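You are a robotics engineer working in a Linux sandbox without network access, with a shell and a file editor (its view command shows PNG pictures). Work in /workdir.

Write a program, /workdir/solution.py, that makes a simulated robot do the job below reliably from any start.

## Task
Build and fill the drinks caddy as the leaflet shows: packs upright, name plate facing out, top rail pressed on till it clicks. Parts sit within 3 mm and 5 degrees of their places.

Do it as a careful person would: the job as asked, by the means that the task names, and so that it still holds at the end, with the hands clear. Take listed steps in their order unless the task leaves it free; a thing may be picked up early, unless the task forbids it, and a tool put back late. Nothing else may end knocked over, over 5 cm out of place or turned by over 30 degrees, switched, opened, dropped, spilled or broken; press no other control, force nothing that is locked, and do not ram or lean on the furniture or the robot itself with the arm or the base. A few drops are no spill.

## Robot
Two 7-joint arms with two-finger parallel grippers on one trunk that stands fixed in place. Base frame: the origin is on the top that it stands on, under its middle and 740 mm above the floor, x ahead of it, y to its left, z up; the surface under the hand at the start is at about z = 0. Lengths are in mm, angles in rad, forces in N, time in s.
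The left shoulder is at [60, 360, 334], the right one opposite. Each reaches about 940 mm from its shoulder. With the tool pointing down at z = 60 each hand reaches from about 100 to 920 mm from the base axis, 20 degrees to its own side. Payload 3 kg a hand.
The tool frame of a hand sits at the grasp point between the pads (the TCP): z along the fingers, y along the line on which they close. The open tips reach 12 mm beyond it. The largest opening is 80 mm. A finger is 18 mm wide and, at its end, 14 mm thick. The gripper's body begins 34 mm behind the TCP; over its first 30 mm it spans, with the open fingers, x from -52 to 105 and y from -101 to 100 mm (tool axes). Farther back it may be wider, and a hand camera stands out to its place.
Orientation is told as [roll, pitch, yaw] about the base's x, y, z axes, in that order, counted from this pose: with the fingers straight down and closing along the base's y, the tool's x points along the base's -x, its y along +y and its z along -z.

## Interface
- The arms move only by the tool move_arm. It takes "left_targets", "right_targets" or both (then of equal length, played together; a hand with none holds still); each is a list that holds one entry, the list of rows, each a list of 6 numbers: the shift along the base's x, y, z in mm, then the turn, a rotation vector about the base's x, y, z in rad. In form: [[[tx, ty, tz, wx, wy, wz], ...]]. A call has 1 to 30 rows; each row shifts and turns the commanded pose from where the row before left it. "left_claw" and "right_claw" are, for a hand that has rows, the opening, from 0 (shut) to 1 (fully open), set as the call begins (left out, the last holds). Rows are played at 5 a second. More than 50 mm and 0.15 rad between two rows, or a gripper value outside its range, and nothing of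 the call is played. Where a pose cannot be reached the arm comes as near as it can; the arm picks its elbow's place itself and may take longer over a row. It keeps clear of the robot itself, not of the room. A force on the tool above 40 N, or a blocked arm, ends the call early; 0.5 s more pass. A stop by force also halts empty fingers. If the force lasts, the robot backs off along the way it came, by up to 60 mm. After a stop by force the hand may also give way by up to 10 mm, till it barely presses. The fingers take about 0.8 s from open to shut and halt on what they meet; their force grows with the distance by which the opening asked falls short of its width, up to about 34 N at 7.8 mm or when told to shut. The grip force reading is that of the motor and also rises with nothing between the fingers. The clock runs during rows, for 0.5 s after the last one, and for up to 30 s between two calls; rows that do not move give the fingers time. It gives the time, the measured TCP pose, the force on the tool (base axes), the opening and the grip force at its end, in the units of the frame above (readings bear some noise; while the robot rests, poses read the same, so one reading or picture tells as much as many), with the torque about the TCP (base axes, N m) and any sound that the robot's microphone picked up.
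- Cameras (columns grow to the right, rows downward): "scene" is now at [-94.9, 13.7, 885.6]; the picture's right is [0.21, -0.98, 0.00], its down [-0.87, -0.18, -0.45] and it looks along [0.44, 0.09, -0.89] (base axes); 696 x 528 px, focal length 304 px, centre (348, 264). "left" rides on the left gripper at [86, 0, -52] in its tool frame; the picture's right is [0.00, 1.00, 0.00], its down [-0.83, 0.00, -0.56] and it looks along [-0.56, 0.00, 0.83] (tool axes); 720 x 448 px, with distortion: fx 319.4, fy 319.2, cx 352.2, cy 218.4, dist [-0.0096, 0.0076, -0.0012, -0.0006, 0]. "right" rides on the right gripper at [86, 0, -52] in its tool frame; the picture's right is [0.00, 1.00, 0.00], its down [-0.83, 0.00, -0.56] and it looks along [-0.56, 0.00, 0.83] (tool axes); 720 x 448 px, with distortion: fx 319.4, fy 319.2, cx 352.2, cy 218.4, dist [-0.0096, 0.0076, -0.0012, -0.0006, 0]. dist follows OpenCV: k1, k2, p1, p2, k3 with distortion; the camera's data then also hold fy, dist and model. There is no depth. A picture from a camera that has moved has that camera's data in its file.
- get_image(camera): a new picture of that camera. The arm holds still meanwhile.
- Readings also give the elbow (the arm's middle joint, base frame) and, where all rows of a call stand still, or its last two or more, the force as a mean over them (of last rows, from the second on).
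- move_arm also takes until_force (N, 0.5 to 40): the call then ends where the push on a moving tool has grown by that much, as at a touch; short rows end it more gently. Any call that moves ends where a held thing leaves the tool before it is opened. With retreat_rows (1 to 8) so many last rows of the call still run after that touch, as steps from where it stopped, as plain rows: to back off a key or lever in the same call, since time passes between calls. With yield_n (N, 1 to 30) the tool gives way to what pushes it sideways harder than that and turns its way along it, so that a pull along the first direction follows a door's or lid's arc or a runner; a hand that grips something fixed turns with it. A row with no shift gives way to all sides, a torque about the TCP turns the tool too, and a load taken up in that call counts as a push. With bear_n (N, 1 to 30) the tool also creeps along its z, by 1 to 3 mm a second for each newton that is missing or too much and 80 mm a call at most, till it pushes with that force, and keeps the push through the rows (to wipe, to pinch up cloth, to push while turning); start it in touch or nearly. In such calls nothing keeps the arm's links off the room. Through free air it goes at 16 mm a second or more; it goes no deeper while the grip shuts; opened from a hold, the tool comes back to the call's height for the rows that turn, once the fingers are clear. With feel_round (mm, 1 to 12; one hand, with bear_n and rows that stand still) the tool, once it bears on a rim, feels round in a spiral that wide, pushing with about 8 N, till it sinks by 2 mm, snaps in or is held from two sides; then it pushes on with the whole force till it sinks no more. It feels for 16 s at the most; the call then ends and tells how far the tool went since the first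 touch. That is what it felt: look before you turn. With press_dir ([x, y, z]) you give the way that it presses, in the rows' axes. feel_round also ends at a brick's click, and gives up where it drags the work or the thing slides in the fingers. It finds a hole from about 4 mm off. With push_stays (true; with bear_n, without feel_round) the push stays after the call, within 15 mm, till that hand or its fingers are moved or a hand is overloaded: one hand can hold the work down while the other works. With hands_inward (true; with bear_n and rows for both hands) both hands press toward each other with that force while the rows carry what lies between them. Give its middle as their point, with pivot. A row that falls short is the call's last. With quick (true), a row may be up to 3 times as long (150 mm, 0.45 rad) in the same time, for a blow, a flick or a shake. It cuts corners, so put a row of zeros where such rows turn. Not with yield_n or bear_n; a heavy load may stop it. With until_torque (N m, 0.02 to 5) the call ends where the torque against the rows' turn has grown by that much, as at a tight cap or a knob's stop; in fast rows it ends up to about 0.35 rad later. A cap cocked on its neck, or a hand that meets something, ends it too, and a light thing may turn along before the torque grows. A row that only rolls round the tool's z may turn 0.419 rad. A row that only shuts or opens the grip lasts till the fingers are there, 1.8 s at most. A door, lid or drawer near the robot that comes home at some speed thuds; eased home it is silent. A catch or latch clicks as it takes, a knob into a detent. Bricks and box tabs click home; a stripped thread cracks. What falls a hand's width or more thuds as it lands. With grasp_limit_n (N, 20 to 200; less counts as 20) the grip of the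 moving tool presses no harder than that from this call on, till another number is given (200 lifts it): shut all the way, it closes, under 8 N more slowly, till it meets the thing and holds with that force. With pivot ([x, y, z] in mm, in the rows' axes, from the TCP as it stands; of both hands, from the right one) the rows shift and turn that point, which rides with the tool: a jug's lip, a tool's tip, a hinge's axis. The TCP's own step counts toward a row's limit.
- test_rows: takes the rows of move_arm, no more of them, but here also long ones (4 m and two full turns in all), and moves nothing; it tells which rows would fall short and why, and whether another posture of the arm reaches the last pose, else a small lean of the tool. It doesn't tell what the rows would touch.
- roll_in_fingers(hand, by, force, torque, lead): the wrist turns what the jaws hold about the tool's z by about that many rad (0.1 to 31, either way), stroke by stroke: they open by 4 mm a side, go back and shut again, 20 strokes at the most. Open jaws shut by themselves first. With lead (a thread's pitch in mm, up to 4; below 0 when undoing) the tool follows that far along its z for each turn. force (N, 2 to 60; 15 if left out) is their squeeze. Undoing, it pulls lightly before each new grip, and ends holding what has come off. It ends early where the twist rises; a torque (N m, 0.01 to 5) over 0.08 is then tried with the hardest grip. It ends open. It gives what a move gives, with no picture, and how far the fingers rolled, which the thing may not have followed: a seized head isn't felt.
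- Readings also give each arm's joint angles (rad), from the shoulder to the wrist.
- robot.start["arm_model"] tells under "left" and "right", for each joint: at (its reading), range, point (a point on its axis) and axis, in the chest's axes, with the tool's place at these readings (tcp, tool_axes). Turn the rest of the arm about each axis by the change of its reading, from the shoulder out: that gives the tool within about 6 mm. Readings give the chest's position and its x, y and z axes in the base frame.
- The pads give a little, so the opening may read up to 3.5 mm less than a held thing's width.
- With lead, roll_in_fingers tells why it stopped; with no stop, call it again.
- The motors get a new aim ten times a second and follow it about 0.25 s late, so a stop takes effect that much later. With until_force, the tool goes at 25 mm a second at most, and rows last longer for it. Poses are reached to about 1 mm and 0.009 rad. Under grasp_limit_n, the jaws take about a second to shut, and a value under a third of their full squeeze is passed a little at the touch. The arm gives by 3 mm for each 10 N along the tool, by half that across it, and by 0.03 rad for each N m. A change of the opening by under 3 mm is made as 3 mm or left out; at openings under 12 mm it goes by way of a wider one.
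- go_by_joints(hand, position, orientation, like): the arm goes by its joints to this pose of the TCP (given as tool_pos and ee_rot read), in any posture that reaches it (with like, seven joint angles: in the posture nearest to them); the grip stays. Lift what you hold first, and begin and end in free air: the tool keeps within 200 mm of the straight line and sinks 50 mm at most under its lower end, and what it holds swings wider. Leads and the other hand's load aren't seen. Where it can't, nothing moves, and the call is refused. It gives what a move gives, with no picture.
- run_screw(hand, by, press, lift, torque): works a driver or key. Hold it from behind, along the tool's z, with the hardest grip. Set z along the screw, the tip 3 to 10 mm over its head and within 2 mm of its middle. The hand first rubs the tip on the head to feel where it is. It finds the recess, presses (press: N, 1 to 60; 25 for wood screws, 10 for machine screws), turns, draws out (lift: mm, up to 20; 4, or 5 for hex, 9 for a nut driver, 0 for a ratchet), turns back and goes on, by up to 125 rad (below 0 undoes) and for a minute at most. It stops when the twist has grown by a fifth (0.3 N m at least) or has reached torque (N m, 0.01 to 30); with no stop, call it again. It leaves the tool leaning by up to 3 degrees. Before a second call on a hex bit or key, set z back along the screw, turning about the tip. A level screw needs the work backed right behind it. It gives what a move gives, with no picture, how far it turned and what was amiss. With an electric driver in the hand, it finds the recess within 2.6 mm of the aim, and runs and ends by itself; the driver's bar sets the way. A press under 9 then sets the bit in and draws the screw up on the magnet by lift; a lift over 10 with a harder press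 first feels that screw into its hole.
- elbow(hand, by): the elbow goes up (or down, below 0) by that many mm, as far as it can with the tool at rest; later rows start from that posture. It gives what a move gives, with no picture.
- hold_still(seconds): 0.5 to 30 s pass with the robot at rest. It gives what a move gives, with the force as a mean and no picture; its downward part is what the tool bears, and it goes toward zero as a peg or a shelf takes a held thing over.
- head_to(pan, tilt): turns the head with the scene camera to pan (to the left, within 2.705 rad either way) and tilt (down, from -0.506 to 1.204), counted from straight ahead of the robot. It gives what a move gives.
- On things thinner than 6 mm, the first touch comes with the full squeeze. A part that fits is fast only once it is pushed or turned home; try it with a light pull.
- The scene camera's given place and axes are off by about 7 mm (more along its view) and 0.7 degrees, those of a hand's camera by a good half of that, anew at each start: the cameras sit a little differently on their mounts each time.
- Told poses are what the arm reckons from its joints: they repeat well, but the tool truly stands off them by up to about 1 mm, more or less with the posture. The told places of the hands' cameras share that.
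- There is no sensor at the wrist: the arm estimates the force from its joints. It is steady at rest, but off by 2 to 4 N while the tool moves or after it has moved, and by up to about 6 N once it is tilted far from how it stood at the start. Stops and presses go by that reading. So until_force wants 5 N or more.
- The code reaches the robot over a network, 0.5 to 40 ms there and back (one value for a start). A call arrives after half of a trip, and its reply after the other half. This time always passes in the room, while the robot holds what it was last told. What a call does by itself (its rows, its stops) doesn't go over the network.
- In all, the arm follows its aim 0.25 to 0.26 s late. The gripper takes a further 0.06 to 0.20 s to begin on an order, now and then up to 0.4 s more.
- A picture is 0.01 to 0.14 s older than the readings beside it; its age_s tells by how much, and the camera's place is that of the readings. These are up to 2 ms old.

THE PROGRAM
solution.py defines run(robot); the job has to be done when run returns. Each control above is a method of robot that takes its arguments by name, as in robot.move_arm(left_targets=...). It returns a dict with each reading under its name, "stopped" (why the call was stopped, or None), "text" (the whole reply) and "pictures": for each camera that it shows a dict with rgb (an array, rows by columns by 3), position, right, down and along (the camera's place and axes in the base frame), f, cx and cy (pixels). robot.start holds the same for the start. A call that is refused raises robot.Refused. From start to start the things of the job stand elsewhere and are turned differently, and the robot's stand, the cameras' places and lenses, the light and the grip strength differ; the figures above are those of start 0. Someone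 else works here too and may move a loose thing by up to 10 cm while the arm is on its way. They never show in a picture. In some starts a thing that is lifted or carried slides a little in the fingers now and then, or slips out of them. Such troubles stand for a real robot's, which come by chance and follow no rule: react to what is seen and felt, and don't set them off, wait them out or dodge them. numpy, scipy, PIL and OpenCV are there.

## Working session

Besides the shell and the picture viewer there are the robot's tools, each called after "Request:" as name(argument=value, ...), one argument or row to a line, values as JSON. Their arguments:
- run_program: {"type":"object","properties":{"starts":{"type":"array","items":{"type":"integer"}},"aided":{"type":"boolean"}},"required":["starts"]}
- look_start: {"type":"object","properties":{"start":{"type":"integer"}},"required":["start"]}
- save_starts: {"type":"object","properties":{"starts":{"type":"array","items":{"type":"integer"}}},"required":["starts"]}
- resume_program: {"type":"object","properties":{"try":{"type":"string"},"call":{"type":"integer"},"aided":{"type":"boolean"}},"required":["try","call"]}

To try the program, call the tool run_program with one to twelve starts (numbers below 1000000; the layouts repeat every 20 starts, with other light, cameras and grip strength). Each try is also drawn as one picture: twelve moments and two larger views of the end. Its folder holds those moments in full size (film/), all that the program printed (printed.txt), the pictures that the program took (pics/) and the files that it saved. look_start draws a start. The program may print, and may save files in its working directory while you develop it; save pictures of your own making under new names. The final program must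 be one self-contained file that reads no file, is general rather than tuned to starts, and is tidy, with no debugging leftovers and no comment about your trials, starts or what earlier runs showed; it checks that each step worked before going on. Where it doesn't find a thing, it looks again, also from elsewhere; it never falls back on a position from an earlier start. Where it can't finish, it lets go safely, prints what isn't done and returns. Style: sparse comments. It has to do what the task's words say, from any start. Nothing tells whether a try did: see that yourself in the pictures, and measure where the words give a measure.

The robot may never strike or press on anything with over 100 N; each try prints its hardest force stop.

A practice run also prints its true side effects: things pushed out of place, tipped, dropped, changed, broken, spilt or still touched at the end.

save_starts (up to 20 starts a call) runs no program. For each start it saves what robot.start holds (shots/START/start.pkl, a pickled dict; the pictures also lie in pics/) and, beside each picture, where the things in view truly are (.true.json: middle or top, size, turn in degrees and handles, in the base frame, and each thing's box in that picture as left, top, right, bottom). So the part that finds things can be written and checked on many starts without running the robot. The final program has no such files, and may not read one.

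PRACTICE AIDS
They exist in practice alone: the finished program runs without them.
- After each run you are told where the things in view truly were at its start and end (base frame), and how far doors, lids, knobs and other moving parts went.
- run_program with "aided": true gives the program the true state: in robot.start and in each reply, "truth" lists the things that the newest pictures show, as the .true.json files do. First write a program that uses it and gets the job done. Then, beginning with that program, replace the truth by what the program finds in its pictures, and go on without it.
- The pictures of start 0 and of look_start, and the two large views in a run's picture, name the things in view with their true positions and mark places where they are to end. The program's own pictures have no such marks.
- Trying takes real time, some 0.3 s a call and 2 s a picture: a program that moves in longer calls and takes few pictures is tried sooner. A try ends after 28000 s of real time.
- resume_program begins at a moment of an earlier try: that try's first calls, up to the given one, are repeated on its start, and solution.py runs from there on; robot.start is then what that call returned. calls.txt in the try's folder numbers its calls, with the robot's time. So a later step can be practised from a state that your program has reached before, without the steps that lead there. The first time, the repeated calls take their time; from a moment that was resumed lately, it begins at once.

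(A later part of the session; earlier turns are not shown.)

```bash
cd /workdir && cat src/c_vision.py
```

```text
# ---------------------------------------------------------------- fitting shapes to pictures

PIXEL_NOISE, BLUR_NOISE, SURFACE_NOISE = 0.7, 0.5, 0.12
POSE_NOISE = np.array([0.4, 0.4, 0.4, 0.001, 0.001, 0.001])
MOUNT_NOISE = np.array([3, 3, 4, 0.007, 0.007, 0.007])
RESTING = np.array([8, 8, 0.7, 0.003, 0.003, 0.1])
ANYHOW = np.array([8, 8, 6, 0.1, 0.1, 0.1])
GROW = np.array([[-1.0], [1.0]])


def camera_pose(picture):
    axes = np.array([picture[k] for k in ("right", "down", "along")]).T
    return pose(picture["position"], Rotation.from_matrix(axes).as_matrix())


class View:
    """One picture of a hand camera, with the tool's pose when it was taken."""

    def __init__(self, picture, arm):
        self.arm, self.rgb = arm, picture["rgb"].astype(np.float32)
        self.told = camera_pose(picture)
        self.tool = self.told @ inv(arm.mount)
        self.f = np.array([picture["f"], picture.get("fy", picture["f"])])
        self.centre = np.array([picture["cx"], picture["cy"]])
        self.dist = np.array(picture.get("dist", np.zeros(5)), float)
        self.size = np.array(self.rgb.shape[1::-1])
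        self.free = np.zeros(self.rgb.shape[:2], np.uint8)
        self.free[4:-4, 4:-4] = 1
        for low, high in finger_boxes(arm.width) + GROW * (1.5 + arm.doubt):
            corners = self.project(apply(self.tool, np.where(CORNERS > 0, high, low)))
            cv2.fillConvexPoly(self.free, cv2.convexHull(corners.astype(np.int32)), 0)

    @property
    def camera(self):
        return self.told @ self.arm.mount_error

    def project(self, points):
        c = apply(inv(self.camera), points)
        z = np.maximum(c[..., 2], 1.0)
        x, y = c[..., 0] / z, c[..., 1] / z
        r = np.minimum(x * x + y * y, 3.0)
        k1, k2, p1, p2 = self.dist[:4]
        g = 1 + r * (k1 + r * k2)
        uv = np.stack([x * g + 2 * p1 * x * y + p2 * (r + 2 * x * x),
                       y * g + 2 * p2 * x * y + p1 * (r + 2 * y * y)], -1)
        return np.where(c[..., 2:] > 10, uv * self.f + self.centre, -1e3)

    def sample(self, uv, image=None):
        image = self.rgb if image is None else image
        grid = uv.reshape(len(uv), -1, 2).astype(np.float32)
        out = cv2.remap(image, grid, None, cv2.INTER_LINEAR, borderMode=cv2.BORDER_REPLICATE)
        return out.reshape(uv.shape[:-1] + image.shape[2:])

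    def sees(self, points, screens=()):
        """Which points lie in the picture and behind neither the fingers nor a (shape, pose) of screens."""
        ok = self.sample(self.project(points), self.free) > 0
        for shape, T in screens:
            back = inv(T)
            ok[ok] = ~hidden(apply(back, self.camera[:3, 3]), apply(back, points[ok]), shape.boxes - GROW * 0.6)
        return ok


class Edges:
    """Contrast profiles across the visible edges of a shape, in one view."""
    STEP = 0.5

    def __init__(self, view, shape, T, reach, screens=()):
        R, camera = T[:3, :3], view.camera
        e = shape.outline(apply(inv(T), camera[:3, 3]))
        a, b = apply(T, e[:, :3]), apply(T, e[:, 3:6])
        ray = camera[:3, 3] - (a + b) / 2
        ray /= norm(ray)[:, None]
        facing = np.stack([(ray * (e[:, k:k + 3] @ R.T)).sum(1) for k in (6, 9)], 1)
        along = view.project(b) - view.project(a)
        ok = (facing.max(1) > 0.05) & (norm(along) > 2.5)
        ok &= view.sees(np.vstack([a, b]), [(shape, T), *screens]).reshape(2, -1).all(0)
        self.view, self.index, self.count = view, np.flatnonzero(ok), ok.sum()
        if not self.count:
            return
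        e, a, b, along, facing = e[ok], a[ok], b[ok], along[ok], facing[ok]
        self.points, self.weight = (a + b) / 2, np.minimum(norm(along), 20) / 20
        runs = np.abs(e[:, 3:6] - e[:, :3]).argmax(1)
        totals = np.bincount(runs, self.weight)
        self.share = self.weight * np.minimum(np.sqrt(totals.max() / totals[runs]), 4)
        normal = along[:, ::-1] * (1, -1) / norm(along)[:, None]
        c = apply(inv(camera), self.points)
        slope = normal * view.f / c[:, 2:]
        self.slope = np.c_[slope, -(slope * c[:, :2]).sum(1) / c[:, 2]] @ camera[:3, :3].T

        self.half = int(reach / self.STEP) + 2
        offsets = np.arange(-self.half - 2, self.half + 3) * self.STEP
        spots = view.project(a[:, None] + (b - a)[:, None] * np.linspace(0.05, 0.95, 9)[:, None])
        colour = view.sample(spots[:, :, None] + normal[:, None, None] * offsets[:, None]).mean(1)
        change = (colour[:, 4:] + colour[:, 3:-1] - colour[:, 1:-3] - colour[:, :-4]) / 3
        change /= colour.mean(2, keepdims=True).mean(1, keepdims=True) + 12
        grey = change.mean(2)
        tint = norm(change - grey[..., None])
        outward = np.array([(self.slope * (e[:, k:k + 3] @ R.T)).sum(1) for k in (6, 9)])
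        self.outward, self.bulge = np.sign(outward).mean(0), outward.sum(0)
        sign = (-e[:, 12] * np.sign(outward[1]) * (facing[:, 0] > 0.05))[:, None]
        grey = np.where(sign == 0, grey, np.maximum(grey * sign, 0))
        self.contrast = np.hypot(grey, np.where(sign == 0, 1.0, 0.5) * tint)
        self.response = self.contrast ** 2 / (self.contrast ** 2 + 0.04 ** 2)
        self.crest = self.response * (self.contrast / (cv2.dilate(self.contrast, np.ones((1, 9))) + 1e-6)) ** 2

    def jacobian(self, origin):
        return np.c_[self.slope, np.cross(self.points - origin, self.slope)]

    def score(self, origin, twists, slack):
        """Summed edge evidence, within slack pixels, with the shape moved by each twist."""
        crest = cv2.GaussianBlur(cv2.dilate(self.crest, np.ones((1, 2 * int(slack) + 1))), (0, 1), slack + 0.3)
        k = np.rint(twists @ self.jacobian(origin).T / self.STEP).astype(int)
        return crest[np.arange(self.count), np.clip(k + self.half, 0, 2 * self.half)] @ self.share

    def match(self, spread):
        """Offset in pixels to the likeliest contrast peak of each edge, and that peak's response."""
        c = self.contrast
        at = np.arange(1 - self.half, self.half) * self.STEP
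        peak = (c[:, 1:-1] >= c[:, :-2]) & (c[:, 1:-1] > c[:, 2:])
        merit = peak * np.sqrt(c[:, 1:-1]) * np.exp(-0.5 * (at / spread) ** 2)
        k, rows = merit.argmax(1), np.arange(self.count)
        lo, mid, hi = c[rows, k], c[rows, k + 1], c[rows, k + 2]
        fine = np.clip(0.5 * (lo - hi) / np.minimum(lo - 2 * mid + hi, -1e-9), -0.5, 0.5)
        return at[k] + fine * self.STEP, self.response[rows, k + 1] * peak[rows, k]

    def equations(self, origin, spread):
        """Normal equations for the shape's twist about origin, allowing for a blurred outline and the told pose's error."""
        offset, response = self.match(spread)
        w = np.sqrt(self.weight * self.share) * response * np.maximum(1 - (offset / (2 * spread)) ** 2, 0) ** 2 / PIXEL_NOISE ** 2
        J = self.jacobian(origin)
        N, noise = np.c_[J, self.outward, self.bulge], np.r_[POSE_NOISE, BLUR_NOISE, SURFACE_NOISE]
        shared = (J.T * w) @ N @ np.linalg.inv((N.T * w) @ N + np.diag(noise ** -2.0))
        K = (J.T - shared @ N.T) * w
        return K @ J, K @ offset


def edges_in(views, shape, T, reach, screens=()):
    return [edges for edges in (Edges(view, shape, T, reach, screens) for view in views) if edges.count > 2]


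def support(views, shape, T, screens=(), swell=0):
    """The share of the shape's visible edges that the pictures bear out, with its outline up to swell steps off."""
    found, total = edges_in(views, shape, T, 3, screens), 0
    for e in found:
        crest = cv2.dilate(e.crest, np.ones((1, 3)))
        total += max(crest[np.arange(e.count), e.half + (k * e.outward).astype(int)] @ e.share for k in range(-swell, swell + 1))
    return total / (sum(e.share.sum() for e in found) + 1.5)


def snap(views, shape, T, spans, screens=(), axes=np.eye(3)):
    """T moved to where the edges agree best, within spans (a twist's six limits, in axes)."""
    spans, turn = np.array(spans, float), np.kron(np.eye(2), axes)
    found = edges_in(views, shape, T, 0, screens)
    if not found:
        return T
    pace = np.abs(np.vstack([edges.jacobian(T[:3, 3]) for edges in found]) @ turn)
    found = edges_in(views, shape, T, np.percentile(pace @ spans, 90) + 3, screens)
    pace = np.percentile(pace, 95, axis=0)
    slack = 0.8
    while np.prod(2 * np.ceil(spans * pace / slack) + 1) > 4000:
        slack *= 1.15
    counts = np.ceil(spans * pace / slack)
    cell, best = spans / np.maximum(counts, 1), np.zeros((1, 6))
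    while True:
        grid = np.stack(np.meshgrid(*[np.arange(-n, n + 1) for n in counts]), -1).reshape(-1, 6)
        twists = np.unique((best[:, None] + grid * cell).reshape(-1, 6).round(6), axis=0)
        score = sum(edges.score(T[:3, 3], twists @ turn.T, slack) for edges in found)
        score *= 1 - 0.04 * norm(twists / (spans + 1e-9)) ** 2
        best = twists[np.argsort(-score)[:max(8, 2000 // 3 ** np.count_nonzero(spans))]]
        if slack < 1:
            return nudged(T, turn @ best[0])
        slack, cell, counts = slack / 2, cell / 2, np.minimum(counts, 1)


def fit(views, shape, T, sigmas=RESTING, screens=(), spreads=(2, 1.3, 1), prior=None, axes=np.eye(3)):
    """The pose that suits the edges best; sigmas (in axes) tell how far it may lie from the prior."""
    prior = T if prior is None else prior
    turn = np.kron(np.eye(2), axes)
    stiffness = turn @ np.diag(np.asarray(sigmas) ** -2.0) @ turn.T
    for spread in spreads:
        H, g = stiffness.copy(), stiffness @ gap(T, prior)
        for edges in edges_in(views, shape, T, 2 * spread + 1, screens):
            h, pull = edges.equations(T[:3, 3], spread)
            H, g = H + h, g + pull
        T = nudged(T, np.linalg.solve(H, g))
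    return T


def calibrate(arm, views, thing):
    """Finds how the hand's camera truly sits, together with the pose of a resting thing."""
    shape, prior = thing.shape, thing.T
    stiffness = np.r_[MOUNT_NOISE, RESTING] ** -2.0
    for spans in ((16, 16, 12, 0, 0, 0.04), (7, 7, 5, 0, 0, 0.02), (4, 4, 3, 0, 0, 0.01), None, None, None):
        H, g = np.diag(stiffness), stiffness * np.r_[gap(arm.mount_error, np.eye(4)), gap(thing.T, prior)]
        for view in views:
            T = thing.T
            if spans:
                T = fit([view], shape, snap([view], shape, T, spans), (5, 5, 5, 0.01, 0.01, 0.02))
            if support([view], shape, T) < 0.45:
                continue
            h, pull = Edges(view, shape, T, 3).equations(T[:3, 3], 1)
            R, arm_of_turn = view.camera[:3, :3], T[:3, 3] - view.camera[:3, 3]
            A = np.c_[-np.kron(np.eye(2), R), np.eye(6)]
            A[:3, 3:6] = -np.cross(R.T, arm_of_turn).T
            H, g = H + A.T @ h @ A, g + A.T @ (pull + h @ gap(thing.T, T))
        step = np.linalg.solve(H, g)
        arm.mount_error = arm.mount_error @ pose(step[:3], rot(step[3:6]))
        thing.T = nudged(thing.T, step[6:])


def pad_offset(views, width):
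    """Where the middle between the pads shows in the tool's axes. The mean of the views blurs all else away."""
    blend, pads = copy.copy(views[0]), pads_shape(width)
    blend.rgb, blend.free = np.mean([view.rgb for view in views], 0), np.ones_like(blend.free)
    T = fit([blend], pads, snap([blend], pads, blend.tool, (3, 3, 3, 0, 0, 0)), (3, 3, 3, 0.002, 0.002, 0.002))
    return (inv(blend.tool) @ T)[:3, 3] * (support([blend], pads, T) > 0.5)
```

```bash
cd /workdir && cat src/d_search.py src/e_arm.py src/f_cell.py
```

```text
# ---------------------------------------------------------------- searching the pictures

class Level:
    """What the views agree to see in one level plane: edge strength by direction, on a grid."""
    DIRECTIONS = 24

    def __init__(self, views, z, region, step, blur=3):
        self.views, self.z, self.step = views, z, step
        self.xs, self.ys = (np.arange(lo, hi, step) for lo, hi in region)
        grid = np.stack(np.meshgrid(self.xs, self.ys, [z], indexing="ij"), -1)[:, :, 0]
        self.pixels = [view.project(grid).astype(np.float32) for view in views]
        self.seen = [cv2.erode(view.sample(uv, view.free), np.ones((3, 3))) for view, uv in zip(views, self.pixels)]
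        self.strength = np.zeros((self.DIRECTIONS,) + grid.shape[:2], np.float32)
        angles = np.arange(self.DIRECTIONS) * 2 * PI / self.DIRECTIONS
        for view, uv, seen in zip(views, self.pixels, self.seen):
            image = cv2.GaussianBlur(np.log(view.sample(uv) + 12), (0, 0), 0.7)
            gx, gy = (cv2.Sobel(image, cv2.CV_32F, *order) / 8 for order in ((0, 1), (1, 0)))
            xx, xy, yy = (cv2.blur((a * b).mean(2), (2, 2)) for a, b in ((gx, gx), (gx, gy), (gy, gy)))
            energy = xx + yy
            scale = seen / (0.5 * energy + 0.5 * cv2.dilate(energy, np.ones((3, 3))) + 0.03 ** 2)
            for k, angle in enumerate(angles):
                lined = ((yy - xx) * float(np.cos(angle)) - 2 * xy * float(np.sin(angle))) * scale
                self.strength[k] += cv2.dilate(np.maximum(lined, 0) ** 2, np.ones((blur, blur)))
        self.count = np.sum(self.seen, 0, dtype=np.float32) + 0.7
        self.strength /= self.count

    def mean(self, images):
        return sum(v.sample(uv, image) * seen[..., None]
                   for v, uv, seen, image in zip(self.views, self.pixels, self.seen, images)) / self.count[..., None]

    def match(self, lines, yaws):
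        """For each grid point, how well an outline (rows of middle and direction) fits there at best, and its yaw."""
        lengthwise = np.abs(lines[:, 2 + np.abs(lines[:, 2:]).sum(0).argmax()]) > 0.5
        weights = np.where(lengthwise, 0.7 / lengthwise.sum(), 0.3 / (~lengthwise).sum()).astype(np.float32)
        pad = int(norm(lines[:, :2]).max() / self.step) + 2
        padded = np.pad(self.strength, ((0, 0), (pad, pad), (pad, pad)))
        rows, columns = self.count.shape
        best, turned = np.zeros((2, rows, columns), np.float32)
        for yaw in yaws:
            R = rot(EZ * yaw)[:2, :2]
            offsets = np.rint(lines[:, :2] @ R.T / self.step).astype(int) + pad
            kinds = np.rint((np.arctan2(lines[:, 3], lines[:, 2]) + yaw) / PI * self.DIRECTIONS).astype(int)
            score = np.zeros_like(best)
            for (i, j), k, weight in zip(offsets, kinds % self.DIRECTIONS, weights):
                score += weight * padded[k, i:i + rows, j:j + columns]
            turned[score > best] = yaw
            best = np.maximum(best, score)
        return best, turned

    def peaks(self, score, turned, count, half):
        """The best places, at most two within each outline of these half sizes."""
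        size = 2 * int(4 / self.step) + 1
        i, j = np.nonzero((score >= cv2.dilate(score, np.ones((size, size)))) & (score > 0))
        found = []
        for k in np.argsort(-score[i, j])[:30 * count]:
            T = flat(self.xs[i[k]], self.ys[j[k]], self.z, turned[i[k], j[k]])
            if sum((np.abs(apply(inv(other), T[:3, 3])[:2]) < half + 4).all() for other in found) < 2:
                found.append(T)
            if len(found) == count:
                break
        return found


def top_outline(shape, R=np.eye(3)):
    """For a shape resting with axes R: the edges of its upper face, and the heights of that face and of its foot."""
    a, b = shape.edges[:, :3] @ R.T, shape.edges[:, 3:6] @ R.T
    middle = (shape.lo + shape.hi) / 2 @ R.T
    level = np.abs(a[:, 2] - b[:, 2]) < 0.1
    top = a[level, 2].max()
    upper = level & (a[:, 2] > top - 0.5)
    lines = np.c_[((a + b) / 2 - middle)[upper, :2], ((b - a) / norm(b - a)[:, None])[upper, :2]]
    return lines, pose((-middle[0], -middle[1], -top), R), top - (np.array([shape.lo, shape.hi]) @ R[2]).min()


def candidates(views, shape, floor, region, count, R=np.eye(3), step=1.5, yaws=(0, PI), blur=3):
    """Poses where the shape may rest on the floor height, the likeliest first."""
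    lines, below, height = top_outline(shape, R)
    reach = norm(lines[:, :2]).max()
    level = Level(views, floor + height, np.array(region) + (-reach, reach), step, blur)
    score, turned = level.match(lines[::len(lines) // 80 + 1], np.arange(*yaws, blur * step / reach))
    return [T @ below for T in level.peaks(score, turned, count, np.abs(lines[:, :2]).max(0))]


def overlaps(shape, T, others, by=2.0):
    return any(separation(solids(shape.boxes, T), solids(other.boxes, at), 1) < -by for other, at in others)


def polish(views, shape, T, screens, may_lean):
    """The pose near T that the pictures bear out best, after its support."""
    T = fit(views, shape, snap(views, shape, T, (3, 3, 1.5, 0, 0, 0.02), screens), RESTING, screens)
    score = support(views, shape, T, screens)
    if may_lean and score > 0.35:
        turn = 18 / np.max(shape.hi - shape.lo)
        leant = fit(views, shape, snap(views, shape, T, (3, 3, 3, turn, turn, turn), screens), ANYHOW, screens)
        if support(views, shape, leant, screens) > score + 0.05:
            return support(views, shape, leant, screens), leant
    return score, T


def search(views, shape, region, count, floors, rests, screens):
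    """Up to count poses where the pictures show the shape, apart from the screens and each other, after their supports."""
    rough = [fit(views, shape, T, spreads=(3, 2, 1.3, 1)) for floor in floors for R in rests
             for T in candidates(views, shape, floor, region, 2 * count + 2, R)]
    solid = [screen for screen in screens if screen[0] is not BASE]
    kept = []
    for T in sorted(rough, key=lambda T: -support(views, shape, T)):
        if len(kept) < count and not overlaps(shape, T, solid + kept):
            kept.append((shape, T))
    found = [polish(views, shape, T, [*screens, *kept[:k], *kept[k + 1:]], len(rests) > 1) for k, (_, T) in enumerate(kept)]
    found.sort(key=lambda item: -item[0])
    return [(score, T) for k, (score, T) in enumerate(found)
            if not overlaps(shape, T, [*screens, *((shape, better) for _, better in found[:k])], 3)]


def patches(views, shape, T, axis, side, screens):
    """One face of a block as each view shows it: colours at about 2 mm, which of them are seen, and how squarely."""
    half = (shape.hi - shape.lo) / 2
    spans = [np.linspace(2 - h, h - 2, int(h)) for h in np.delete(half, axis)]
    grid = np.insert(np.stack(np.meshgrid(*spans, indexing="ij"), -1), axis, side * half[axis], -1)
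    points = apply(T, grid + shape.lo + half)
    for view in views:
        ray = view.camera[:3, 3] - points.mean((0, 1))
        facing = side * ray @ T[:3, axis] / norm(ray)
        if facing > 0.25:
            seen = view.sees(points.reshape(-1, 3), screens).reshape(points.shape[:2])
            if seen.mean() > 0.3:
                yield view.sample(view.project(points)), seen, facing


def tint_of(views, T, screens):
    """A pack's colour, as the logarithms of red and of blue over green."""
    total, weight = np.zeros(2), 1e-6
    for axis, side in itertools.product(range(3), (-1, 1)):
        for rgb, seen, facing in patches(views, PACK, T, axis, side, screens):
            w = facing ** 2 * np.sqrt(seen.sum())
            total += w * np.median(np.log((rgb[seen][:, [0, 2]] + 5) / (rgb[seen][:, 1:2] + 5)), 0)
            weight += w
    return total / weight


def uprightness(views, T, screens):
    """Above 0 where the cup that is printed on a pack's wide faces lies in the half that T takes for the lower."""
    votes = []
    for side in (-1, 1):
        for rgb, seen, facing in patches(views, PACK, T, 1, side, screens):
            if seen[3:-3, 14:27].mean() > 0.9:
                grey = np.log(rgb.mean(2) + 8)
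                ink = np.abs(grey[9:14].mean(0) - (grey[:2].mean(0) + grey[-2:].mean(0)) / 2)
                lower, upper = ink[13:18].mean(), ink[-18:-13].mean()
                votes.append(facing * (lower - upper) / (lower + upper + 0.1))
    return sum(votes)


def lettering(views, T, side, screens):
    """How strongly one face of the name plate is printed, or None if no view shows it."""
    marks = []
    for rgb, seen, _ in patches(views, PLATE, T, 1, side, screens):
        if seen[5:-5, 6:13].mean() > 0.8:
            marks.append(np.abs(np.diff(np.log(rgb.mean(2) + 8), axis=0))[5:-5, 6:13].mean())
    return max(marks, default=None)


# ---------------------------------------------------------------- arms

DOWN = np.diag([-1.0, 1.0, -1.0])
STILL = [0.0] * 6


def pointing(yaw, tilt=0.0):
    """Tool axes; a tilt above 0 leans the wrist away from the camera's side."""
    return rot(EZ * yaw) @ rot(EY * tilt) @ DOWN


class Arm:
    def __init__(self, robot, side):
        self.robot, self.side = robot, side
        start, model = robot.start, robot.start["arm_model"][side]
        chest = pose(start["chest position"], np.array(start["chest axes"]).T)
        self.zero, self.limits = np.array(model["at"]), np.array(model["range"])
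        self.points, self.axes = apply(chest, model["point"]), np.array(model["axis"]) @ chest[:3, :3].T
        self.axes /= norm(self.axes)[:, None]
        self.zero_tool = chest @ pose(model["tcp"], np.array(model["tool_axes"]).T)
        self.shoulder = self.points[0]
        self.limits[3, 1] += 0.15  # The robot folds closer than the upright elbow allows by leaning it.
        self.clicks, self.pads = 0, np.eye(4)
        self.read(start)
        self.aim, self.opening = self.T, self.width
        self.mount = inv(self.T) @ camera_pose(start["pictures"][side])
        self.mount_error, self.doubt = np.eye(4), 6.0
        self.held = self.grasp = self.span = None

    def read(self, reply):
        side = self.side
        axes = Rotation.from_euler("xyz", reply[side + "_ee_rot"]).as_matrix() @ DOWN
        self.T = pose(reply[side + "_tool_pos"], axes) @ self.pads
        self.q, self.width = np.array(reply[side + "_joint angles"]), reply[side + "_width"]
        self.force, self.stopped, self.text = np.array(reply[side + "_force"]), reply["stopped"], reply["text"]
        self.clicks += "click" in self.text

    def recentre(self, offset):
        """Moves the tool frame to where the pads truly are."""
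        step = pose(offset)
        self.pads, self.T, self.aim, self.mount = self.pads @ step, self.T @ step, self.aim @ step, inv(step) @ self.mount

    def forward(self, q):
        """Tool poses, and each joint's point and axis, for rows of joint angles."""
        R, t = np.tile(np.eye(3), (len(q), 1, 1)), np.zeros((len(q), 3))
        points, axes = np.empty((2, len(q), 7, 3))
        for i in range(7):
            points[:, i], axes[:, i] = R @ self.points[i] + t, R @ self.axes[i]
            R = R @ Rotation.from_rotvec(np.outer(q[:, i] - self.zero[i], self.axes[i])).as_matrix()
            t = points[:, i] - R @ self.points[i]
        T = np.tile(np.eye(4), (len(q), 1, 1))
        T[:, :3, :3], T[:, :3, 3] = R, t
        return T @ self.zero_tool, points, axes

    def postures(self, targets):
        """Joint angles with the elbow straight up for each tool pose, and how awkward each is (over 10: out of reach)."""
        targets = np.reshape(targets, (-1, 4, 4))
        wrist = targets[:, :3, 3] - 210 * targets[:, :3, 2] - self.shoulder
        q = np.tile([0.0, 0.35, 0.0, 2.0, 0.0, 0.8, 0.0], (len(targets), 1))
        q[:, 0] = np.arctan2(wrist[:, 1], wrist[:, 0]) * self.axes[0, 2]
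        turn = self.forward(q)[0][:, :3, :3].transpose(0, 2, 1) @ targets[:, :3, :3]
        q[:, 6] = np.arctan2(turn[:, 1, 0] - turn[:, 0, 1], turn[:, 0, 0] + turn[:, 1, 1])
        q[:, 6] *= np.sign(self.axes[6] @ self.zero_tool[:3, 2])
        for _ in range(25):
            T, points, axes = self.forward(q)
            error = np.c_[(targets[:, :3, 3] - T[:, :3, 3]) / 300,
                          rotvec(targets[:, :3, :3] @ T[:, :3, :3].transpose(0, 2, 1))]
            J = np.concatenate([np.cross(axes, T[:, None, :3, 3] - points) / 300, axes], 2)
            J[:, 2] = 0
            step = (J @ np.linalg.solve(J.transpose(0, 2, 1) @ J + 1e-3 * np.eye(6), error[..., None]))[..., 0]
            q += step / np.maximum(1, np.abs(step).max(1, keepdims=True) / 0.35)
            if np.abs(step).max() < 1e-5:
                break
        middle = self.limits.mean(1)
        q = middle + wrap(q - middle)
        wrists = np.stack([wrist + self.shoulder, points[:, 4]], 1)
        apart = norm(wrists[..., :2] - self.shoulder[:2] * (1, -1)).min(1)
        slack = np.c_[q - self.limits[:, 0], self.limits[:, 1] - q, (q[:, 3] - 0.55) / 2, (apart - 285) / 200,
                      norm(np.cross(axes[:, 4], axes[:, 6])) - 0.05]
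        cost = (np.maximum(1 - slack / 0.35, 0) ** 2).sum(1) * 3 + 0.2 * q[:, 4] ** 2
        return q, np.where((slack.min(1) < 0.05) | (norm(error) > 2e-3), 100, cost)

    def rows(self, rows, opening=None, **options):
        """Plays rows of shifts and turns; tells whether something stopped them."""
        if opening is not None:
            self.opening = min(opening, 80)
            options[self.side + "_claw"] = float(self.opening / 80)
        for first in range(0, len(rows), 30):
            path = list(itertools.accumulate(np.array(rows[first:first + 30]), nudged, initial=self.aim))
            told = np.array(path) @ inv(self.pads)
            steps = [gap(a, b).round(6).tolist() for a, b in zip(told, told[1:])]
            self.read(self.robot.move_arm(**{self.side + "_targets": [steps]}, **options))
            self.aim = path[-1]
            if self.stopped or "out of reach" in self.text:
                self.aim, self.stopped = self.T, self.stopped or "out of reach"
            elif norm(gap(path[0], self.aim)[:3]) > 60 and norm(self.force) < 8:
                # A stop leaves the commanded pose in doubt; long free moves show where it is.
                self.aim = nudged(self.aim, 0.4 * gap(self.aim, self.T))
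            if self.held and self.width < self.span - min(4, 0.7 * self.span):
                thing, self.held = self.held, None
                thing.T, thing.lost = self.T @ inv(self.grasp), True
                raise Trouble("it slipped out of the fingers")
            if self.stopped:
                return True
        return False

    def follow(self, poses, opening=None, rest=0, **options):
        rows = [gap(a, b) for a, b in zip([self.aim, *poses], poses)]
        return self.rows(rows + [STILL] * rest, opening, **options)

    def shift(self, by, step=45.0, opening=None, rest=0, **options):
        return self.follow(line(self.aim, shifted(self.aim, by), step), opening, rest, **options)

    def arrived(self, T):
        error = gap(self.T, T)
        return norm(error[:3]) < 5 and norm(error[3:]) < 0.04

    def sweep(self, q, poses):
        """Rows' poses from one pose to another, along the path that turning the joints evenly gives."""
        def reached(shares):
            return self.forward(q[0] + np.outer(shares, q[1] - q[0]))[0]

        shares = np.linspace(0, 1, 41)
        dense = reached(shares)
        steps = np.maximum(norm(np.diff(dense[:, :3, 3], axis=0)) / 44,
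                           norm(rotvec(dense[1:, :3, :3] @ dense[:-1, :3, :3].transpose(0, 2, 1))) / 0.135)
        length = np.r_[0, np.cumsum(steps)]
        shares = np.r_[np.interp(np.linspace(0, length[-1], int(length[-1]) + 2)[1:-1], length, shares), 1]
        before, after = gap(dense[0], poses[0]), gap(dense[-1], poses[1])
        path = [nudged(T, before + s * (after - before)) for T, s in zip(reached(shares), shares)]
        return [T for a, b in zip([poses[0], *path], path) for T in line(a, b, 49, 0.148)]

    def viewpoint(self, at, distance, yaw, tilt):
        """The tool pose that aims the camera at a point."""
        R = pointing(yaw, tilt)
        return pose(np.asarray(at, float) - R @ (distance * self.mount[:3, 2] + self.mount[:3, 3]), R)

    def look(self):
        return View(self.robot.get_image(camera=self.side)["pictures"][self.side], self)


# ---------------------------------------------------------------- moving about the table

class Cell:
    """The two arms, what is known to stand round them, and safe ways between poses."""

    def __init__(self, robot):
        self.robot = robot
        self.arms = {side: Arm(robot, side) for side in ("left", "right")}
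        self.things, self.parked = [], set()
        unknown = Shape([box((100, 600), (-520, 660), (0, 105))])
        envelope = Shape([box((-330, 330), (-2, 2), (0, 300))])
        self.outlines = [Thing("parts", unknown, np.eye(4)), Thing("leaflet", envelope, leaning(LEAFLET_X, 180))]

    def obstacles(self, skip=(), floor=True):
        rows = [solids(thing.shape.boxes, thing.T) for thing in self.things + self.outlines
                if thing not in skip and not thing.lost]
        return np.vstack([solids(ROOM if floor else ROOM[1:], np.eye(4))] + rows)

    def clearance(self, arm, poses):
        """The gap that the hand and its load leave at each of these tool poses."""
        moving = [hand(poses, arm.width), hand(poses, arm.opening)]
        if arm.held:
            moving.append(solids(arm.held.shape.boxes, np.array(poses) @ inv(arm.grasp)))
        obstacles = self.obstacles([arm.held])
        return np.min([separations(part, obstacles, 30).reshape(len(poses), -1).min(1) for part in moving], 0)

    def waypoints(self, arm, ends):
        """The two ends, then poses above them and high between them, with their joint angles."""
        raised = [shifted(T, EZ * by) for T in ends for by in (30, 70, 120, 170) if T[2, 3] + by < 330]
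        q, cost = arm.postures(ends + raised)
        q[0] = q[0] if cost[0] < 10 else arm.q
        if cost[1] > 10:
            raise Trouble("the place is out of the %s hand's reach" % arm.side)
        upright = arm.postures([pose(arm.shoulder * (1, 1, 0) + (reach, 0, z), DOWN)
                                for reach in (380, 480, 600) for z in (210, 300)])[0]
        high = np.array([[turn, *bent[1:6], roll] for bent in upright for roll in q[:2, 6]
                         for turn in np.linspace(q[0, 0], q[1, 0], 4)])
        kept = [k for k in range(len(q)) if k < 2 or cost[k] < 10]
        return np.array([*np.array(ends + raised)[kept], *arm.forward(high)[0]]), np.vstack([q[kept], high])

    def route(self, arm, target):
        """The shortest way to the target that keeps clear of everything, by more the farther it is from its ends."""
        poses, q = self.waypoints(arm, [arm.aim, target])
        room = self.clearance(arm, poses)

        def clear(path, margin):
            away = norm(np.array(path)[:, None, :3, 3] - poses[:2, :3, 3])
            return self.clearance(arm, path) >= np.minimum((room[:2] - 2 + 0.12 * away).min(1), margin)

        for margin in (22, 8):
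            length = norm(poses[:, None, :3, 3] - poses[:, :3, 3]) / 60 + np.abs(q[:, None] - q).max(2) / 0.2 + 2
            length[:, ~clear(poses, margin)] = 0
            legs = {}
            while True:
                previous = dijkstra(length, indices=0, return_predecessors=True)[1]
                if previous[1] < 0:
                    break
                way = [1]
                while way[0]:
                    way.insert(0, previous[way[0]])
                for a, b in zip(way, way[1:]):
                    if (a, b) not in legs:
                        path = legs[a, b] = arm.sweep(q[[a, b]], poses[[a, b]])
                        dense = [T for A, B in zip([poses[a], *path], path) for T in line(A, B, 20, 0.08)]
                        length[a, b] *= clear(dense, margin).all()
                if all(length[a, b] for a, b in zip(way, way[1:])):
                    return [T for a, b in zip(way, way[1:]) for T in [*legs[a, b], poses[b]]]
        raise Trouble("the %s hand has no clear way" % arm.side)

    def travel(self, arm, target, opening=None):
        for other in self.arms.values():
            if other is not arm and other.side not in self.parked:
                self.park(other)
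        self.parked.discard(arm.side)
        self.go(arm, target, opening, 1)

    def go(self, arm, target, opening=None, rest=0):
        arm.opening = arm.opening if opening is None else opening
        arm.follow(self.route(arm, target), opening, rest)
        if not arm.arrived(target):
            raise Trouble("the %s hand fell short" % arm.side)

    def park(self, arm):
        outward = np.sign(arm.shoulder[1])
        self.go(arm, pose(arm.shoulder * (1, 1, 0) + (300, 290 * outward, 290), pointing(0.3 * outward)))
        self.parked.add(arm.side)

    def view(self, arm, T):
        self.travel(arm, T, None if arm.held else 80)
        return arm.look()

    def usable(self, arm, poses, margin=25.0, awkward=3.0):
        """Those of the poses that the arm reaches with room to spare, the easiest first."""
        cost, room = arm.postures(poses)[1], self.clearance(arm, poses)
        return [poses[k] for k in np.argsort(cost) if cost[k] < awkward and room[k] > margin]

    def varied(self, arm, poses, count):
        """A few usable poses that differ most in their axes, in an order that is quick to visit."""
        poses = self.usable(arm, poses)
        chosen = poses[:1]
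        while len(chosen) < min(count, len(poses)):
            chosen.append(max(poses, key=lambda T: min(norm(gap(T, other)[3:]) for other in chosen)))
        rolls = arm.postures(chosen)[0][:, 6] if chosen else []
        chosen = [chosen[k] for k in np.argsort(rolls)]
        return chosen[::-1] if chosen and arm.q[6] > np.mean(rolls) else chosen


def leaning(x, y):
    return flat(x, y, 5, -PI / 2) @ pose(R=rot(-EX * LEAFLET_LEAN))
```

```bash
cd /workdir && cat src/g_scene.py src/h_handling.py
```

```text
# ---------------------------------------------------------------- knowing where things are

# For each hand: where its camera looks (point, distance, yaw, tilt), and what it seeks in which part of the table.
LOOKS = {"left": (((400, 520, 0), 370, 0, 0.6), ((340, 480, 30), 290, 1.0, 0.45), ((380, 200, 0), 400, -0.6, 0.6),
                  ((300, 140, 0), 370, -1.0, 0.45)),
         "right": (((450, -400, 0), 400, 0, 0.6), ((420, -330, 20), 320, 1.6, 0.1), ((380, -170, 20), 320, 3.0, 0.1),
                   ((450, -120, 0), 400, 0, 0.6), ((400, -130, 20), 300, 0, 0.1), ((400, -100, 20), 320, -1.2, 0.1),
                   ((330, 60, 0), 400, 0.6, 0.6))}
KIT = {"left": (("long side", SIDE, 2), ("middle wall", MIDDLE, 1), ("top rail", RAIL, 1)),
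       "right": (("divider", DIVIDER, 5), ("pack", PACK, 8), ("name plate", PLATE, 1))}
ZONES = {"left": ((150, 520), (250, 660)), "right": ((180, 620), (-520, 150)), "base": ((150, 420), (-30, 330))}
SEEN = 0.5


class Scene(Cell):
    def __init__(self, robot):
        super().__init__(robot)
        self.base, self.leaflet = Thing("base", BASE, None), Thing("leaflet", LEAFLET, None)
        self.overviews = {}

    def screens(self, *apart):
        held = {arm.held: (Shape(arm.held.shape.boxes + GROW * 2), arm.T @ inv(arm.grasp))
                for arm in self.arms.values() if arm.held}
        return [held.get(thing, (thing.shape, thing.T)) for thing in self.things if thing not in apart and not thing.lost]

    def looks_of(self, thing):
        """The shape to know a thing by: the base counts with its walls and dividers once all walls stand."""
        parts = [(part.shape, part.home) for part in self.things if part.home is not None and part.shape is not PACK]
        return built_shape(parts) if thing is self.base and MIDDLE in dict(parts) else thing.shape

    def loose(self, shape=None):
        return [thing for thing in self.things if thing.home is None and thing not in (self.base, self.leaflet)
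                and shape in (None, thing.shape)]

    def move_base(self, T):
        self.base.T = T
        for thing in self.things:
            if thing.home is not None:
                thing.T = T @ thing.home

    def look_round(self, arm, at, count, distance=240):
        poses = [arm.viewpoint(at, distance, yaw, tilt) for yaw in np.arange(12) * PI / 6 for tilt in (0.7, 0.35, 0)]
        return [self.view(arm, T) for T in self.varied(arm, poses, count)]

    def glance(self, arm, thing):
        """A picture of a thing from aside, at the least turn of the hand."""
        yaw = np.arctan2(-arm.T[1, 0], -arm.T[0, 0])
        for turn in (0.7, 1.4, 2.2, 0):
            poses = [arm.viewpoint(thing.middle, 230, yaw + way * turn, tilt) for way in (-1, 1) for tilt in (0, 0.35)]
            for T in self.usable(arm, poses, 20, 2)[:1]:
                return [self.view(arm, T)]
        return [arm.look()]

    def survey(self):
        for arm in self.arms.values():
            known = list(self.things)
            for swing in (0, 0.35, -0.35):
                self.things = list(known)
                try:
                    self.take_stock(arm, swing)
                    break
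                except Trouble as trouble:
                    print("Looking again:", trouble)
            else:
                raise Trouble("not all parts were found")
        self.outlines = self.trays()

    def take_stock(self, arm, swing):
        poses = [arm.viewpoint(at, distance, yaw + swing, tilt) for at, distance, yaw, tilt in LOOKS[arm.side]]
        views = [self.view(arm, T) for T in poses if self.usable(arm, [T], 10, 10)]
        self.find_base(arm, views)
        self.overviews[arm.side] = views
        if len(self.overviews) == 2:
            self.find_leaflet(sum(self.overviews.values(), []))
        for name, shape, count in KIT[arm.side]:
            if shape is PACK:
                self.things += self.find_packs(views, ZONES[arm.side], list(TINTS))
                continue
            found = search(views, shape, ZONES[arm.side], count + 1, (TRAY_TOP,), RESTS[:1], self.screens())
            if len(found) < count or found[count - 1][0] < 0.6:
                raise Trouble("a %s is missing" % name)
            self.things += [Thing(name, shape, T) for _, T in found[:count]]

    def find_base(self, arm, views):
        """Finds the base, and from it how this hand's camera sits."""
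        def merit(T):
            return sum(sorted(support([view], BASE, snap([view], BASE, T, (16, 16, 12, 0, 0, 0.04))) for view in views)[-2:])

        base = self.base
        base.T = max(candidates(views, BASE, 0, ZONES["base"], 6, step=2.5) + [base.T] * (base in self.things), key=merit)
        close = self.look_round(arm, base.middle, 5)
        calibrate(arm, views + close, base)
        base.T = max((base.T, base.T @ ABOUT_FACE), key=lambda T: support(close, SLOT, T))
        if len(close) < 3 or support(close, BASE, base.T) < 0.6:
            raise Trouble("the base is not clear to see")
        arm.recentre(pad_offset(views + close, arm.width))
        arm.doubt = 0
        if base not in self.things:
            self.things.append(base)

    def find_leaflet(self, views):
        found = [fit(views, LEAFLET, snap(views, LEAFLET, leaning(LEAFLET_X, y), (14, 25, 3, 0, 0, 0.05)),
                     (8, 8, 2, 0.005, 0.01, 0.03)) for y in range(10, 330, 40)]
        self.leaflet.T = max(found, key=lambda T: support(views, LEAFLET, T))
        if support(views, LEAFLET, self.leaflet.T) < SEEN:
            raise Trouble("the leaflet is not clear to see")
        self.things.append(self.leaflet)

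    def find_packs(self, views, region, flavours, floors=(0, TRAY_TOP)):
        screens = self.screens()
        found = search(views, PACK, region, len(flavours) + 4, floors, RESTS, screens)
        found = [(score, T) for score, T in found if score > SEEN]
        others = [screens + [(PACK, U) for score, U in found if U is not T and score > 0.6] for _, T in found]
        tints = [tint_of(views, T, hiding) for (_, T), hiding in zip(found, others)]
        cost = np.array([[(norm(tint - TINTS[flavour]) / 0.3) ** 2 + (0.8 - score) * 4
                          for tint, (score, _) in zip(tints, found)] for flavour in flavours])
        rows, columns = linear_sum_assignment(cost)
        if len(rows) < len(flavours) or cost[rows, columns].max() > 1.3:
            raise Trouble("a pack is missing")
        packs = []
        for flavour, k in zip(flavours, columns):
            T = found[k][1] if found[k][1][2, 2] > -0.7 else found[k][1] @ HEAD_DOWN
            wrong_way = uprightness(views, T, others[k]) < (-0.5 if T[2, 2] > 0.7 else 0)
            packs.append(Thing(flavour, PACK, T @ HEAD_DOWN if wrong_way else T))
        return packs

    def spot(self, views, thing, reach=5.0):
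        """Corrects the pose of a resting thing from new pictures; tells whether they show it there."""
        shape, screens, prior = self.looks_of(thing), self.screens(thing), levelled(thing.shape, thing.T)
        turn = 1.6 / np.max(shape.hi - shape.lo)
        T = snap(views, shape, prior, (reach, reach, 1, 0, 0, reach * turn), screens)
        T = fit(views, shape, T, (reach / 2, reach / 2, 0.6, 0.002, 0.002, reach * turn), screens, prior=prior)
        if support(views, shape, T, screens, 1) < SEEN:
            return False
        if thing is self.base:
            self.move_base(flat(*T[:3, 3], yaw_of(T)))
        else:
            thing.T = T
        return True

    def find_lost(self):
        for thing in self.things:
            if thing.lost:
                self.find_again(thing)

    def find_again(self, thing):
        """Seeks a thing that is no longer where it was, near there first."""
        thing.lost, at = True, thing.middle * (1, 1, 0)
        busy = [arm for arm in self.arms.values() if arm.held]
        arm = busy[0] if busy else self.arms["left" if at[1] > 220 else "right"]
        for distance, reach in ((300, 150), (400, 300)):
            views = self.look_round(arm, at, 4, distance)
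            region = [around(at[0], reach), around(at[1], reach)]
            try:
                self.seek(views, thing, region)
                thing.lost = False
                return
            except Trouble as trouble:
                print("Looking again:", trouble)
        raise Trouble("the %s is not to be found" % thing.name)

    def seek(self, views, thing, region):
        if thing.shape is PACK:
            thing.T = self.find_packs(views, region, [thing.name], (0, TRAY_TOP, BASE_TOP))[0].T
            return
        if thing is self.base:
            scored = []
            for T in candidates(views, BASE, 0, region, 4, step=2):
                for turned in (T, T @ ABOUT_FACE):
                    self.move_base(turned)
                    if self.spot(views, thing, 8):
                        scored.append((sum(support(views, shape, thing.T, self.screens()) for shape in (BASE, SLOT)), thing.T))
            if not scored:
                raise Trouble("the base is missing")
            self.move_base(max(scored, key=lambda item: item[0])[1])
            return
        found = search(views, thing.shape, region, 3, (0, TRAY_TOP, BASE_TOP), RESTS[:2], self.screens())
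        if not found or found[0][0] < 0.6:
            raise Trouble("the %s is missing" % thing.name)
        thing.T = found[0][1]

    def face_plate(self, plate):
        """Turns the name plate's axes so that its printed face is the one toward -y."""
        arm, marks = self.arms["left" if plate.middle[1] > 220 else "right"], {}
        for side in sorted((-1, 1), key=lambda side: side * plate.T[0, 1]):
            out = side * plate.T[:3, 1]
            yaw = np.arctan2(-out[1], -out[0])
            poses = [arm.viewpoint(plate.middle, distance, yaw + swing, tilt)
                     for distance in (220, 270) for swing in (0, -0.4, 0.4) for tilt in (0, 0.12)]
            for T in self.usable(arm, poses, 15)[:2]:
                views = [self.view(arm, T)]
                if not self.spot(views, plate):
                    plate.lost = True
                    raise Trouble("it is no longer there")
                mark = lettering(views, plate.T, side, self.screens(plate))
                if mark is not None:
                    marks[side] = mark
                    break
            if marks.get(side, 0) > 0.03:
                break
        if not marks:
            raise Trouble("neither of its faces can be seen")
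        side = max(marks, key=marks.get)
        if (side if len(marks) == 2 or marks[side] > 0.018 else -side) > 0:
            plate.T = plate.T @ ABOUT_FACE

    def trays(self):
        """The two trays, placed by the parts that stand in their racks."""
        trays = []
        for racked, ahead in ((self.loose(MIDDLE), -35), (self.loose(DIVIDER) + self.loose(PLATE), 60)):
            yaw = np.median([yaw_of(thing.T) % PI for thing in racked]) - PI / 2
            local = np.median([thing.T[:3, 3] @ rot(EZ * yaw) for thing in racked], 0)
            trays.append(Thing("tray", TRAY, flat(0, 0, 0, yaw) @ flat(local[0] + ahead, local[1], 0)))
        return trays

    def bare_spots(self):
        """Points of the table beside the right tray, within easy reach, that have nothing round them."""
        tray = self.outlines[1].T
        spots = [apply(tray, (x, y, 0)) for x in range(30, 340, 50) for y in range(-410, 20, 55)]
        easy = np.max([arm.postures([pose(spot + 78 * EZ, DOWN) for spot in spots])[1] for arm in self.arms.values()], 0) < 1.5
        room, obstacles = box((-40, 40), (-40, 40), (3, 90))[None], self.obstacles(floor=False)
        return [spot for spot, ok in zip(spots, easy) if ok and separation(solids(room, pose(spot)), obstacles) > 5]


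# ---------------------------------------------------------------- taking and setting down

# Where along a standing part the pads may go, and how far below its top.
GRIPS = {PLATE: ((0, -20, 20), (7,)), SIDE: ((-28, 28, -84, 84), (8, 5)), MIDDLE: ((-28, 28, -56, 56, -104, 104), (10,)),
         DIVIDER: ((-ROW_Y, ROW_Y), (8,)), RAIL: ((0, -25, 25), (7.5,)), PACK: ((0,), (8, 3))}
LYING_GRIPS = ((-28, -14, 0, 14, 28), (11, 6, 2))
TILTS = (0, -0.2, 0.2, -0.38, 0.38, -0.6, 0.6, -0.8, 0.8)
OPEN_BY, LET_GO_BY, HOVER = 12.0, 3.0, 40.0
# How far above its place a part is when the pictures for aiming are taken.
AIMING_HEIGHTS = {PLATE: (110, 17), SIDE: (130, 17), MIDDLE: (130, 17), DIVIDER: (70,), PACK: (92,), RAIL: (48,)}

Grip = namedtuple("Grip", "arm grasp width goal")


def upward(T):
    """The axis of a resting thing that points most nearly up, in its own axes."""
    k = np.abs(T[2, :3]).argmax()
    return np.eye(3)[k] * np.sign(T[2, k])


def grasps(thing):
    """Tool poses in the thing's axes that take it from above, each with the width between the pads and a penalty."""
    shape, up = thing.shape, upward(thing.T)
    middle, size = (shape.lo + shape.hi) / 2, shape.hi - shape.lo
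    top = middle + up * ((shape.edges[:, :3] - middle) @ up).max()
    offsets, depths = GRIPS[shape] if up[2] else LYING_GRIPS
    for across in np.eye(3)[(up == 0) & (size < 60)]:
        frame = pose(top, np.c_[np.cross(across, up), across, up])
        for x, depth, yaw, tilt in itertools.product(offsets, depths, (0, PI), TILTS):
            penalty = (x / 60) ** 2 + 0.1 * max(8 - depth, 0) + abs(across[0] * up[2])
            yield frame @ pose((x, 0, -depth), pointing(yaw, tilt)), size @ across, penalty


class Handler(Scene):
    def grips(self, thing, goals, arms):
        """The grips that reach both the thing and one of the goals, the most comfortable first."""
        G, widths, penalties = (np.array(column) for column in zip(*grasps(thing)))
        picks, obstacles = thing.T @ G, self.obstacles(self.loose(PACK))
        free = np.array([separation(hand(T, width + OPEN_BY), obstacles, 8) for T, width in zip(picks, widths)])
        found = []
        for arm in arms:
            def effort(poses, lift=60):
                raised = poses + np.outer((0, 0, lift, 0), (0, 0, 0, 1))
                return np.maximum(arm.postures(poses)[1], arm.postures(raised)[1]) + 2 * np.arccos(-poses[:, 2, 2].clip(-1, 1)) ** 2

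            cost = effort(picks) + penalties + (8 - free) / 5 + 1.5 * (arm.side in self.parked)
            able = [k for k in np.argsort(cost) if cost[k] < 20 and free[k] > 2]
            pairs = [(k, goal) for k in able for goal in goals if (goal @ G[k])[2, 2] < -0.3][:3000]
            if pairs:
                total = cost[[k for k, _ in pairs]] + effort(np.array([goal @ G[k] for k, goal in pairs]), AIMING_HEIGHTS[thing.shape][0])
                found += [(c, Grip(arm, G[k], widths[k], goal)) for c, (k, goal) in zip(total, pairs) if c < 30]
        return [grip for _, grip in sorted(found, key=lambda item: item[0])]

    def blockers(self, thing, grip, packs, fixed):
        """The loose packs that stand in the way of a grip, or None if something else does."""
        taking, leaving = (hand([T @ grip.grasp, shifted(T @ grip.grasp, EZ * HOVER)], grip.width + by)
                           for T, by in ((thing.T, OPEN_BY), (grip.goal, LET_GO_BY)))
        load = solids(thing.shape.boxes, shifted(grip.goal, EZ * 20))
        if separation(taking, fixed) < 2 or separation(leaving, fixed) < 0.5:
            return None
        return [pack for pack, solid in packs if separation(np.vstack([taking, leaving, load]), solid) < 3.5]

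    def choose(self, thing, goals):
        """The best grip that has the fewest packs in its way, and those packs."""
        others = [pack for pack in self.loose(PACK) if pack is not thing and not pack.lost]
        packs, fixed = [(pack, solids(PACK.boxes, pack.T)) for pack in others], self.obstacles([thing, *others])
        best = None, None
        for grip in self.grips(thing, goals, self.arms.values())[:400]:
            blocking = self.blockers(thing, grip, packs, fixed)
            if blocking is not None and (best[0] is None or len(blocking) < len(best[1])):
                best = grip, blocking
                if not blocking:
                    break
        return best

    def fetch(self, thing, goals, waiting=()):
        """Takes the thing with a grip that suits one of goals(), after setting aside the packs in the way."""
        for _ in range(10):
            self.find_lost()
            grip, blocking = self.choose(thing, goals())
            movable = [pack for pack in blocking or () if pack not in waiting]
            if grip is None or blocking and not movable:
                return None
            if blocking:
                self.set_aside(movable[0], (*waiting, thing))
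            elif self.take(thing, grip, goals):
                return grip
        raise Trouble("it could not be taken")

    def take(self, thing, grip, goals):
        arm, before = grip.arm, thing.T
        self.travel(arm, shifted(thing.T @ grip.grasp, EZ * HOVER), grip.width + OPEN_BY)
        thing.lost = not self.spot([arm.look()], thing)
        if thing.lost or norm(gap(before, thing.T)[:2]) > 4:
            return False
        target = thing.T @ grip.grasp
        if arm.follow([shifted(target, EZ * 20), *line(shifted(target, EZ * 20), target, 5)], until_force=10):
            self.withdraw(arm)
            return False
        arm.rows([STILL], 0)
        if not grip.width - 4.5 < arm.width < grip.width + 2 or arm.width < 0.3:
            arm.rows([STILL], grip.width + OPEN_BY)
            self.withdraw(arm)
            return False
        miss = gap(np.eye(4), inv(target) @ arm.T) * (1, 0, 1, 0, 1, 0)
        arm.held, arm.grasp = thing, grip.grasp @ nudged(np.eye(4), miss)
        arm.span, arm.opening = arm.width, grip.width
        if arm.follow(line(arm.aim, shifted(arm.aim, EZ * 12), 4) + [shifted(arm.aim, EZ * HOVER)]):
            raise Trouble("it is stuck")
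        return True

    def withdraw(self, arm, opening=None):
        arm.shift(EZ * HOVER, 20, opening, rest=2)

    def let_go(self, arm, by):
        thing, arm.held = arm.held, None
        thing.T = arm.T @ inv(arm.grasp)
        arm.rows([STILL], arm.opening + by)
        self.withdraw(arm)

    def feel_grasp(self, arm, view):
        """Measures in a picture how the load sits between the fingers: as it did, unless it has clearly slid."""
        shape, axes = arm.held.shape, view.tool[:3, :3]
        start = view.tool @ inv(arm.grasp)
        firm = fit([view], shape, snap([view], shape, start, (1.5, 2, 0, 0, 0, 0), axes=axes),
                   (1, 1.5, 0.5, 0.003, 0.008, 0.01), prior=start, axes=axes)
        start = shifted(start, axes[:, 1] * (gap(start, firm)[:3] @ axes[:, 1]))
        slid = snap([view], shape, start, (10, 0.6, 12, 0, 0.25, 0), axes=axes)
        slid = fit([view], shape, slid, (2, 1.5, 3, 0.003, 0.05, 0.01), prior=start, axes=axes, spreads=(2, 2, 1.3, 1, 1))
        scores = [support([view], shape, T, swell=2) for T in (firm, slid)]
        if max(scores) < SEEN - 0.1:
            return False
        arm.grasp = inv(slid if scores[1] > scores[0] + 0.1 else firm) @ view.tool
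        return True

    def set_aside(self, pack, waiting=()):
        """Moves a pack to a bare spot: upright if it can be turned so, else as it lies."""
        def goals(up):
            R = Rotation.align_vectors([EZ], [up])[0].as_matrix()
            rest = pose(-R @ (0, 0, 41) + EZ * (np.abs(up) @ PACK.hi * (1 if up[2] == 0 else 0.5)), R)
            return [flat(*spot, yaw) @ rest for spot in self.bare_spots() for yaw in np.arange(8) * PI / 4]

        for turned in (lambda: EZ, lambda: EY, lambda: upward(pack.T)):
            grip = self.fetch(pack, lambda: goals(turned()), waiting)
            if grip:
                return self.set_down(grip.arm, grip.goal)
        raise Trouble("the %s pack cannot be gripped" % pack.name)

    def set_down(self, arm, goal):
        thing = arm.held
        self.travel(arm, shifted(goal, EZ * 25) @ arm.grasp)
        self.feel_grasp(arm, arm.look())
        above, below = (shifted(goal, EZ * z) @ arm.grasp for z in (5, -4))
        arm.follow(line(arm.aim, above, 5, 0.05) + line(above, below, 1.5), until_force=7)
        self.let_go(arm, 20)
        thing.T = pose(thing.T[:3, 3] * (1, 1, 0) + goal[2, 3] * EZ, goal[:3, :3])
        thing.lost = not self.spot([arm.look()], thing, 7)
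```

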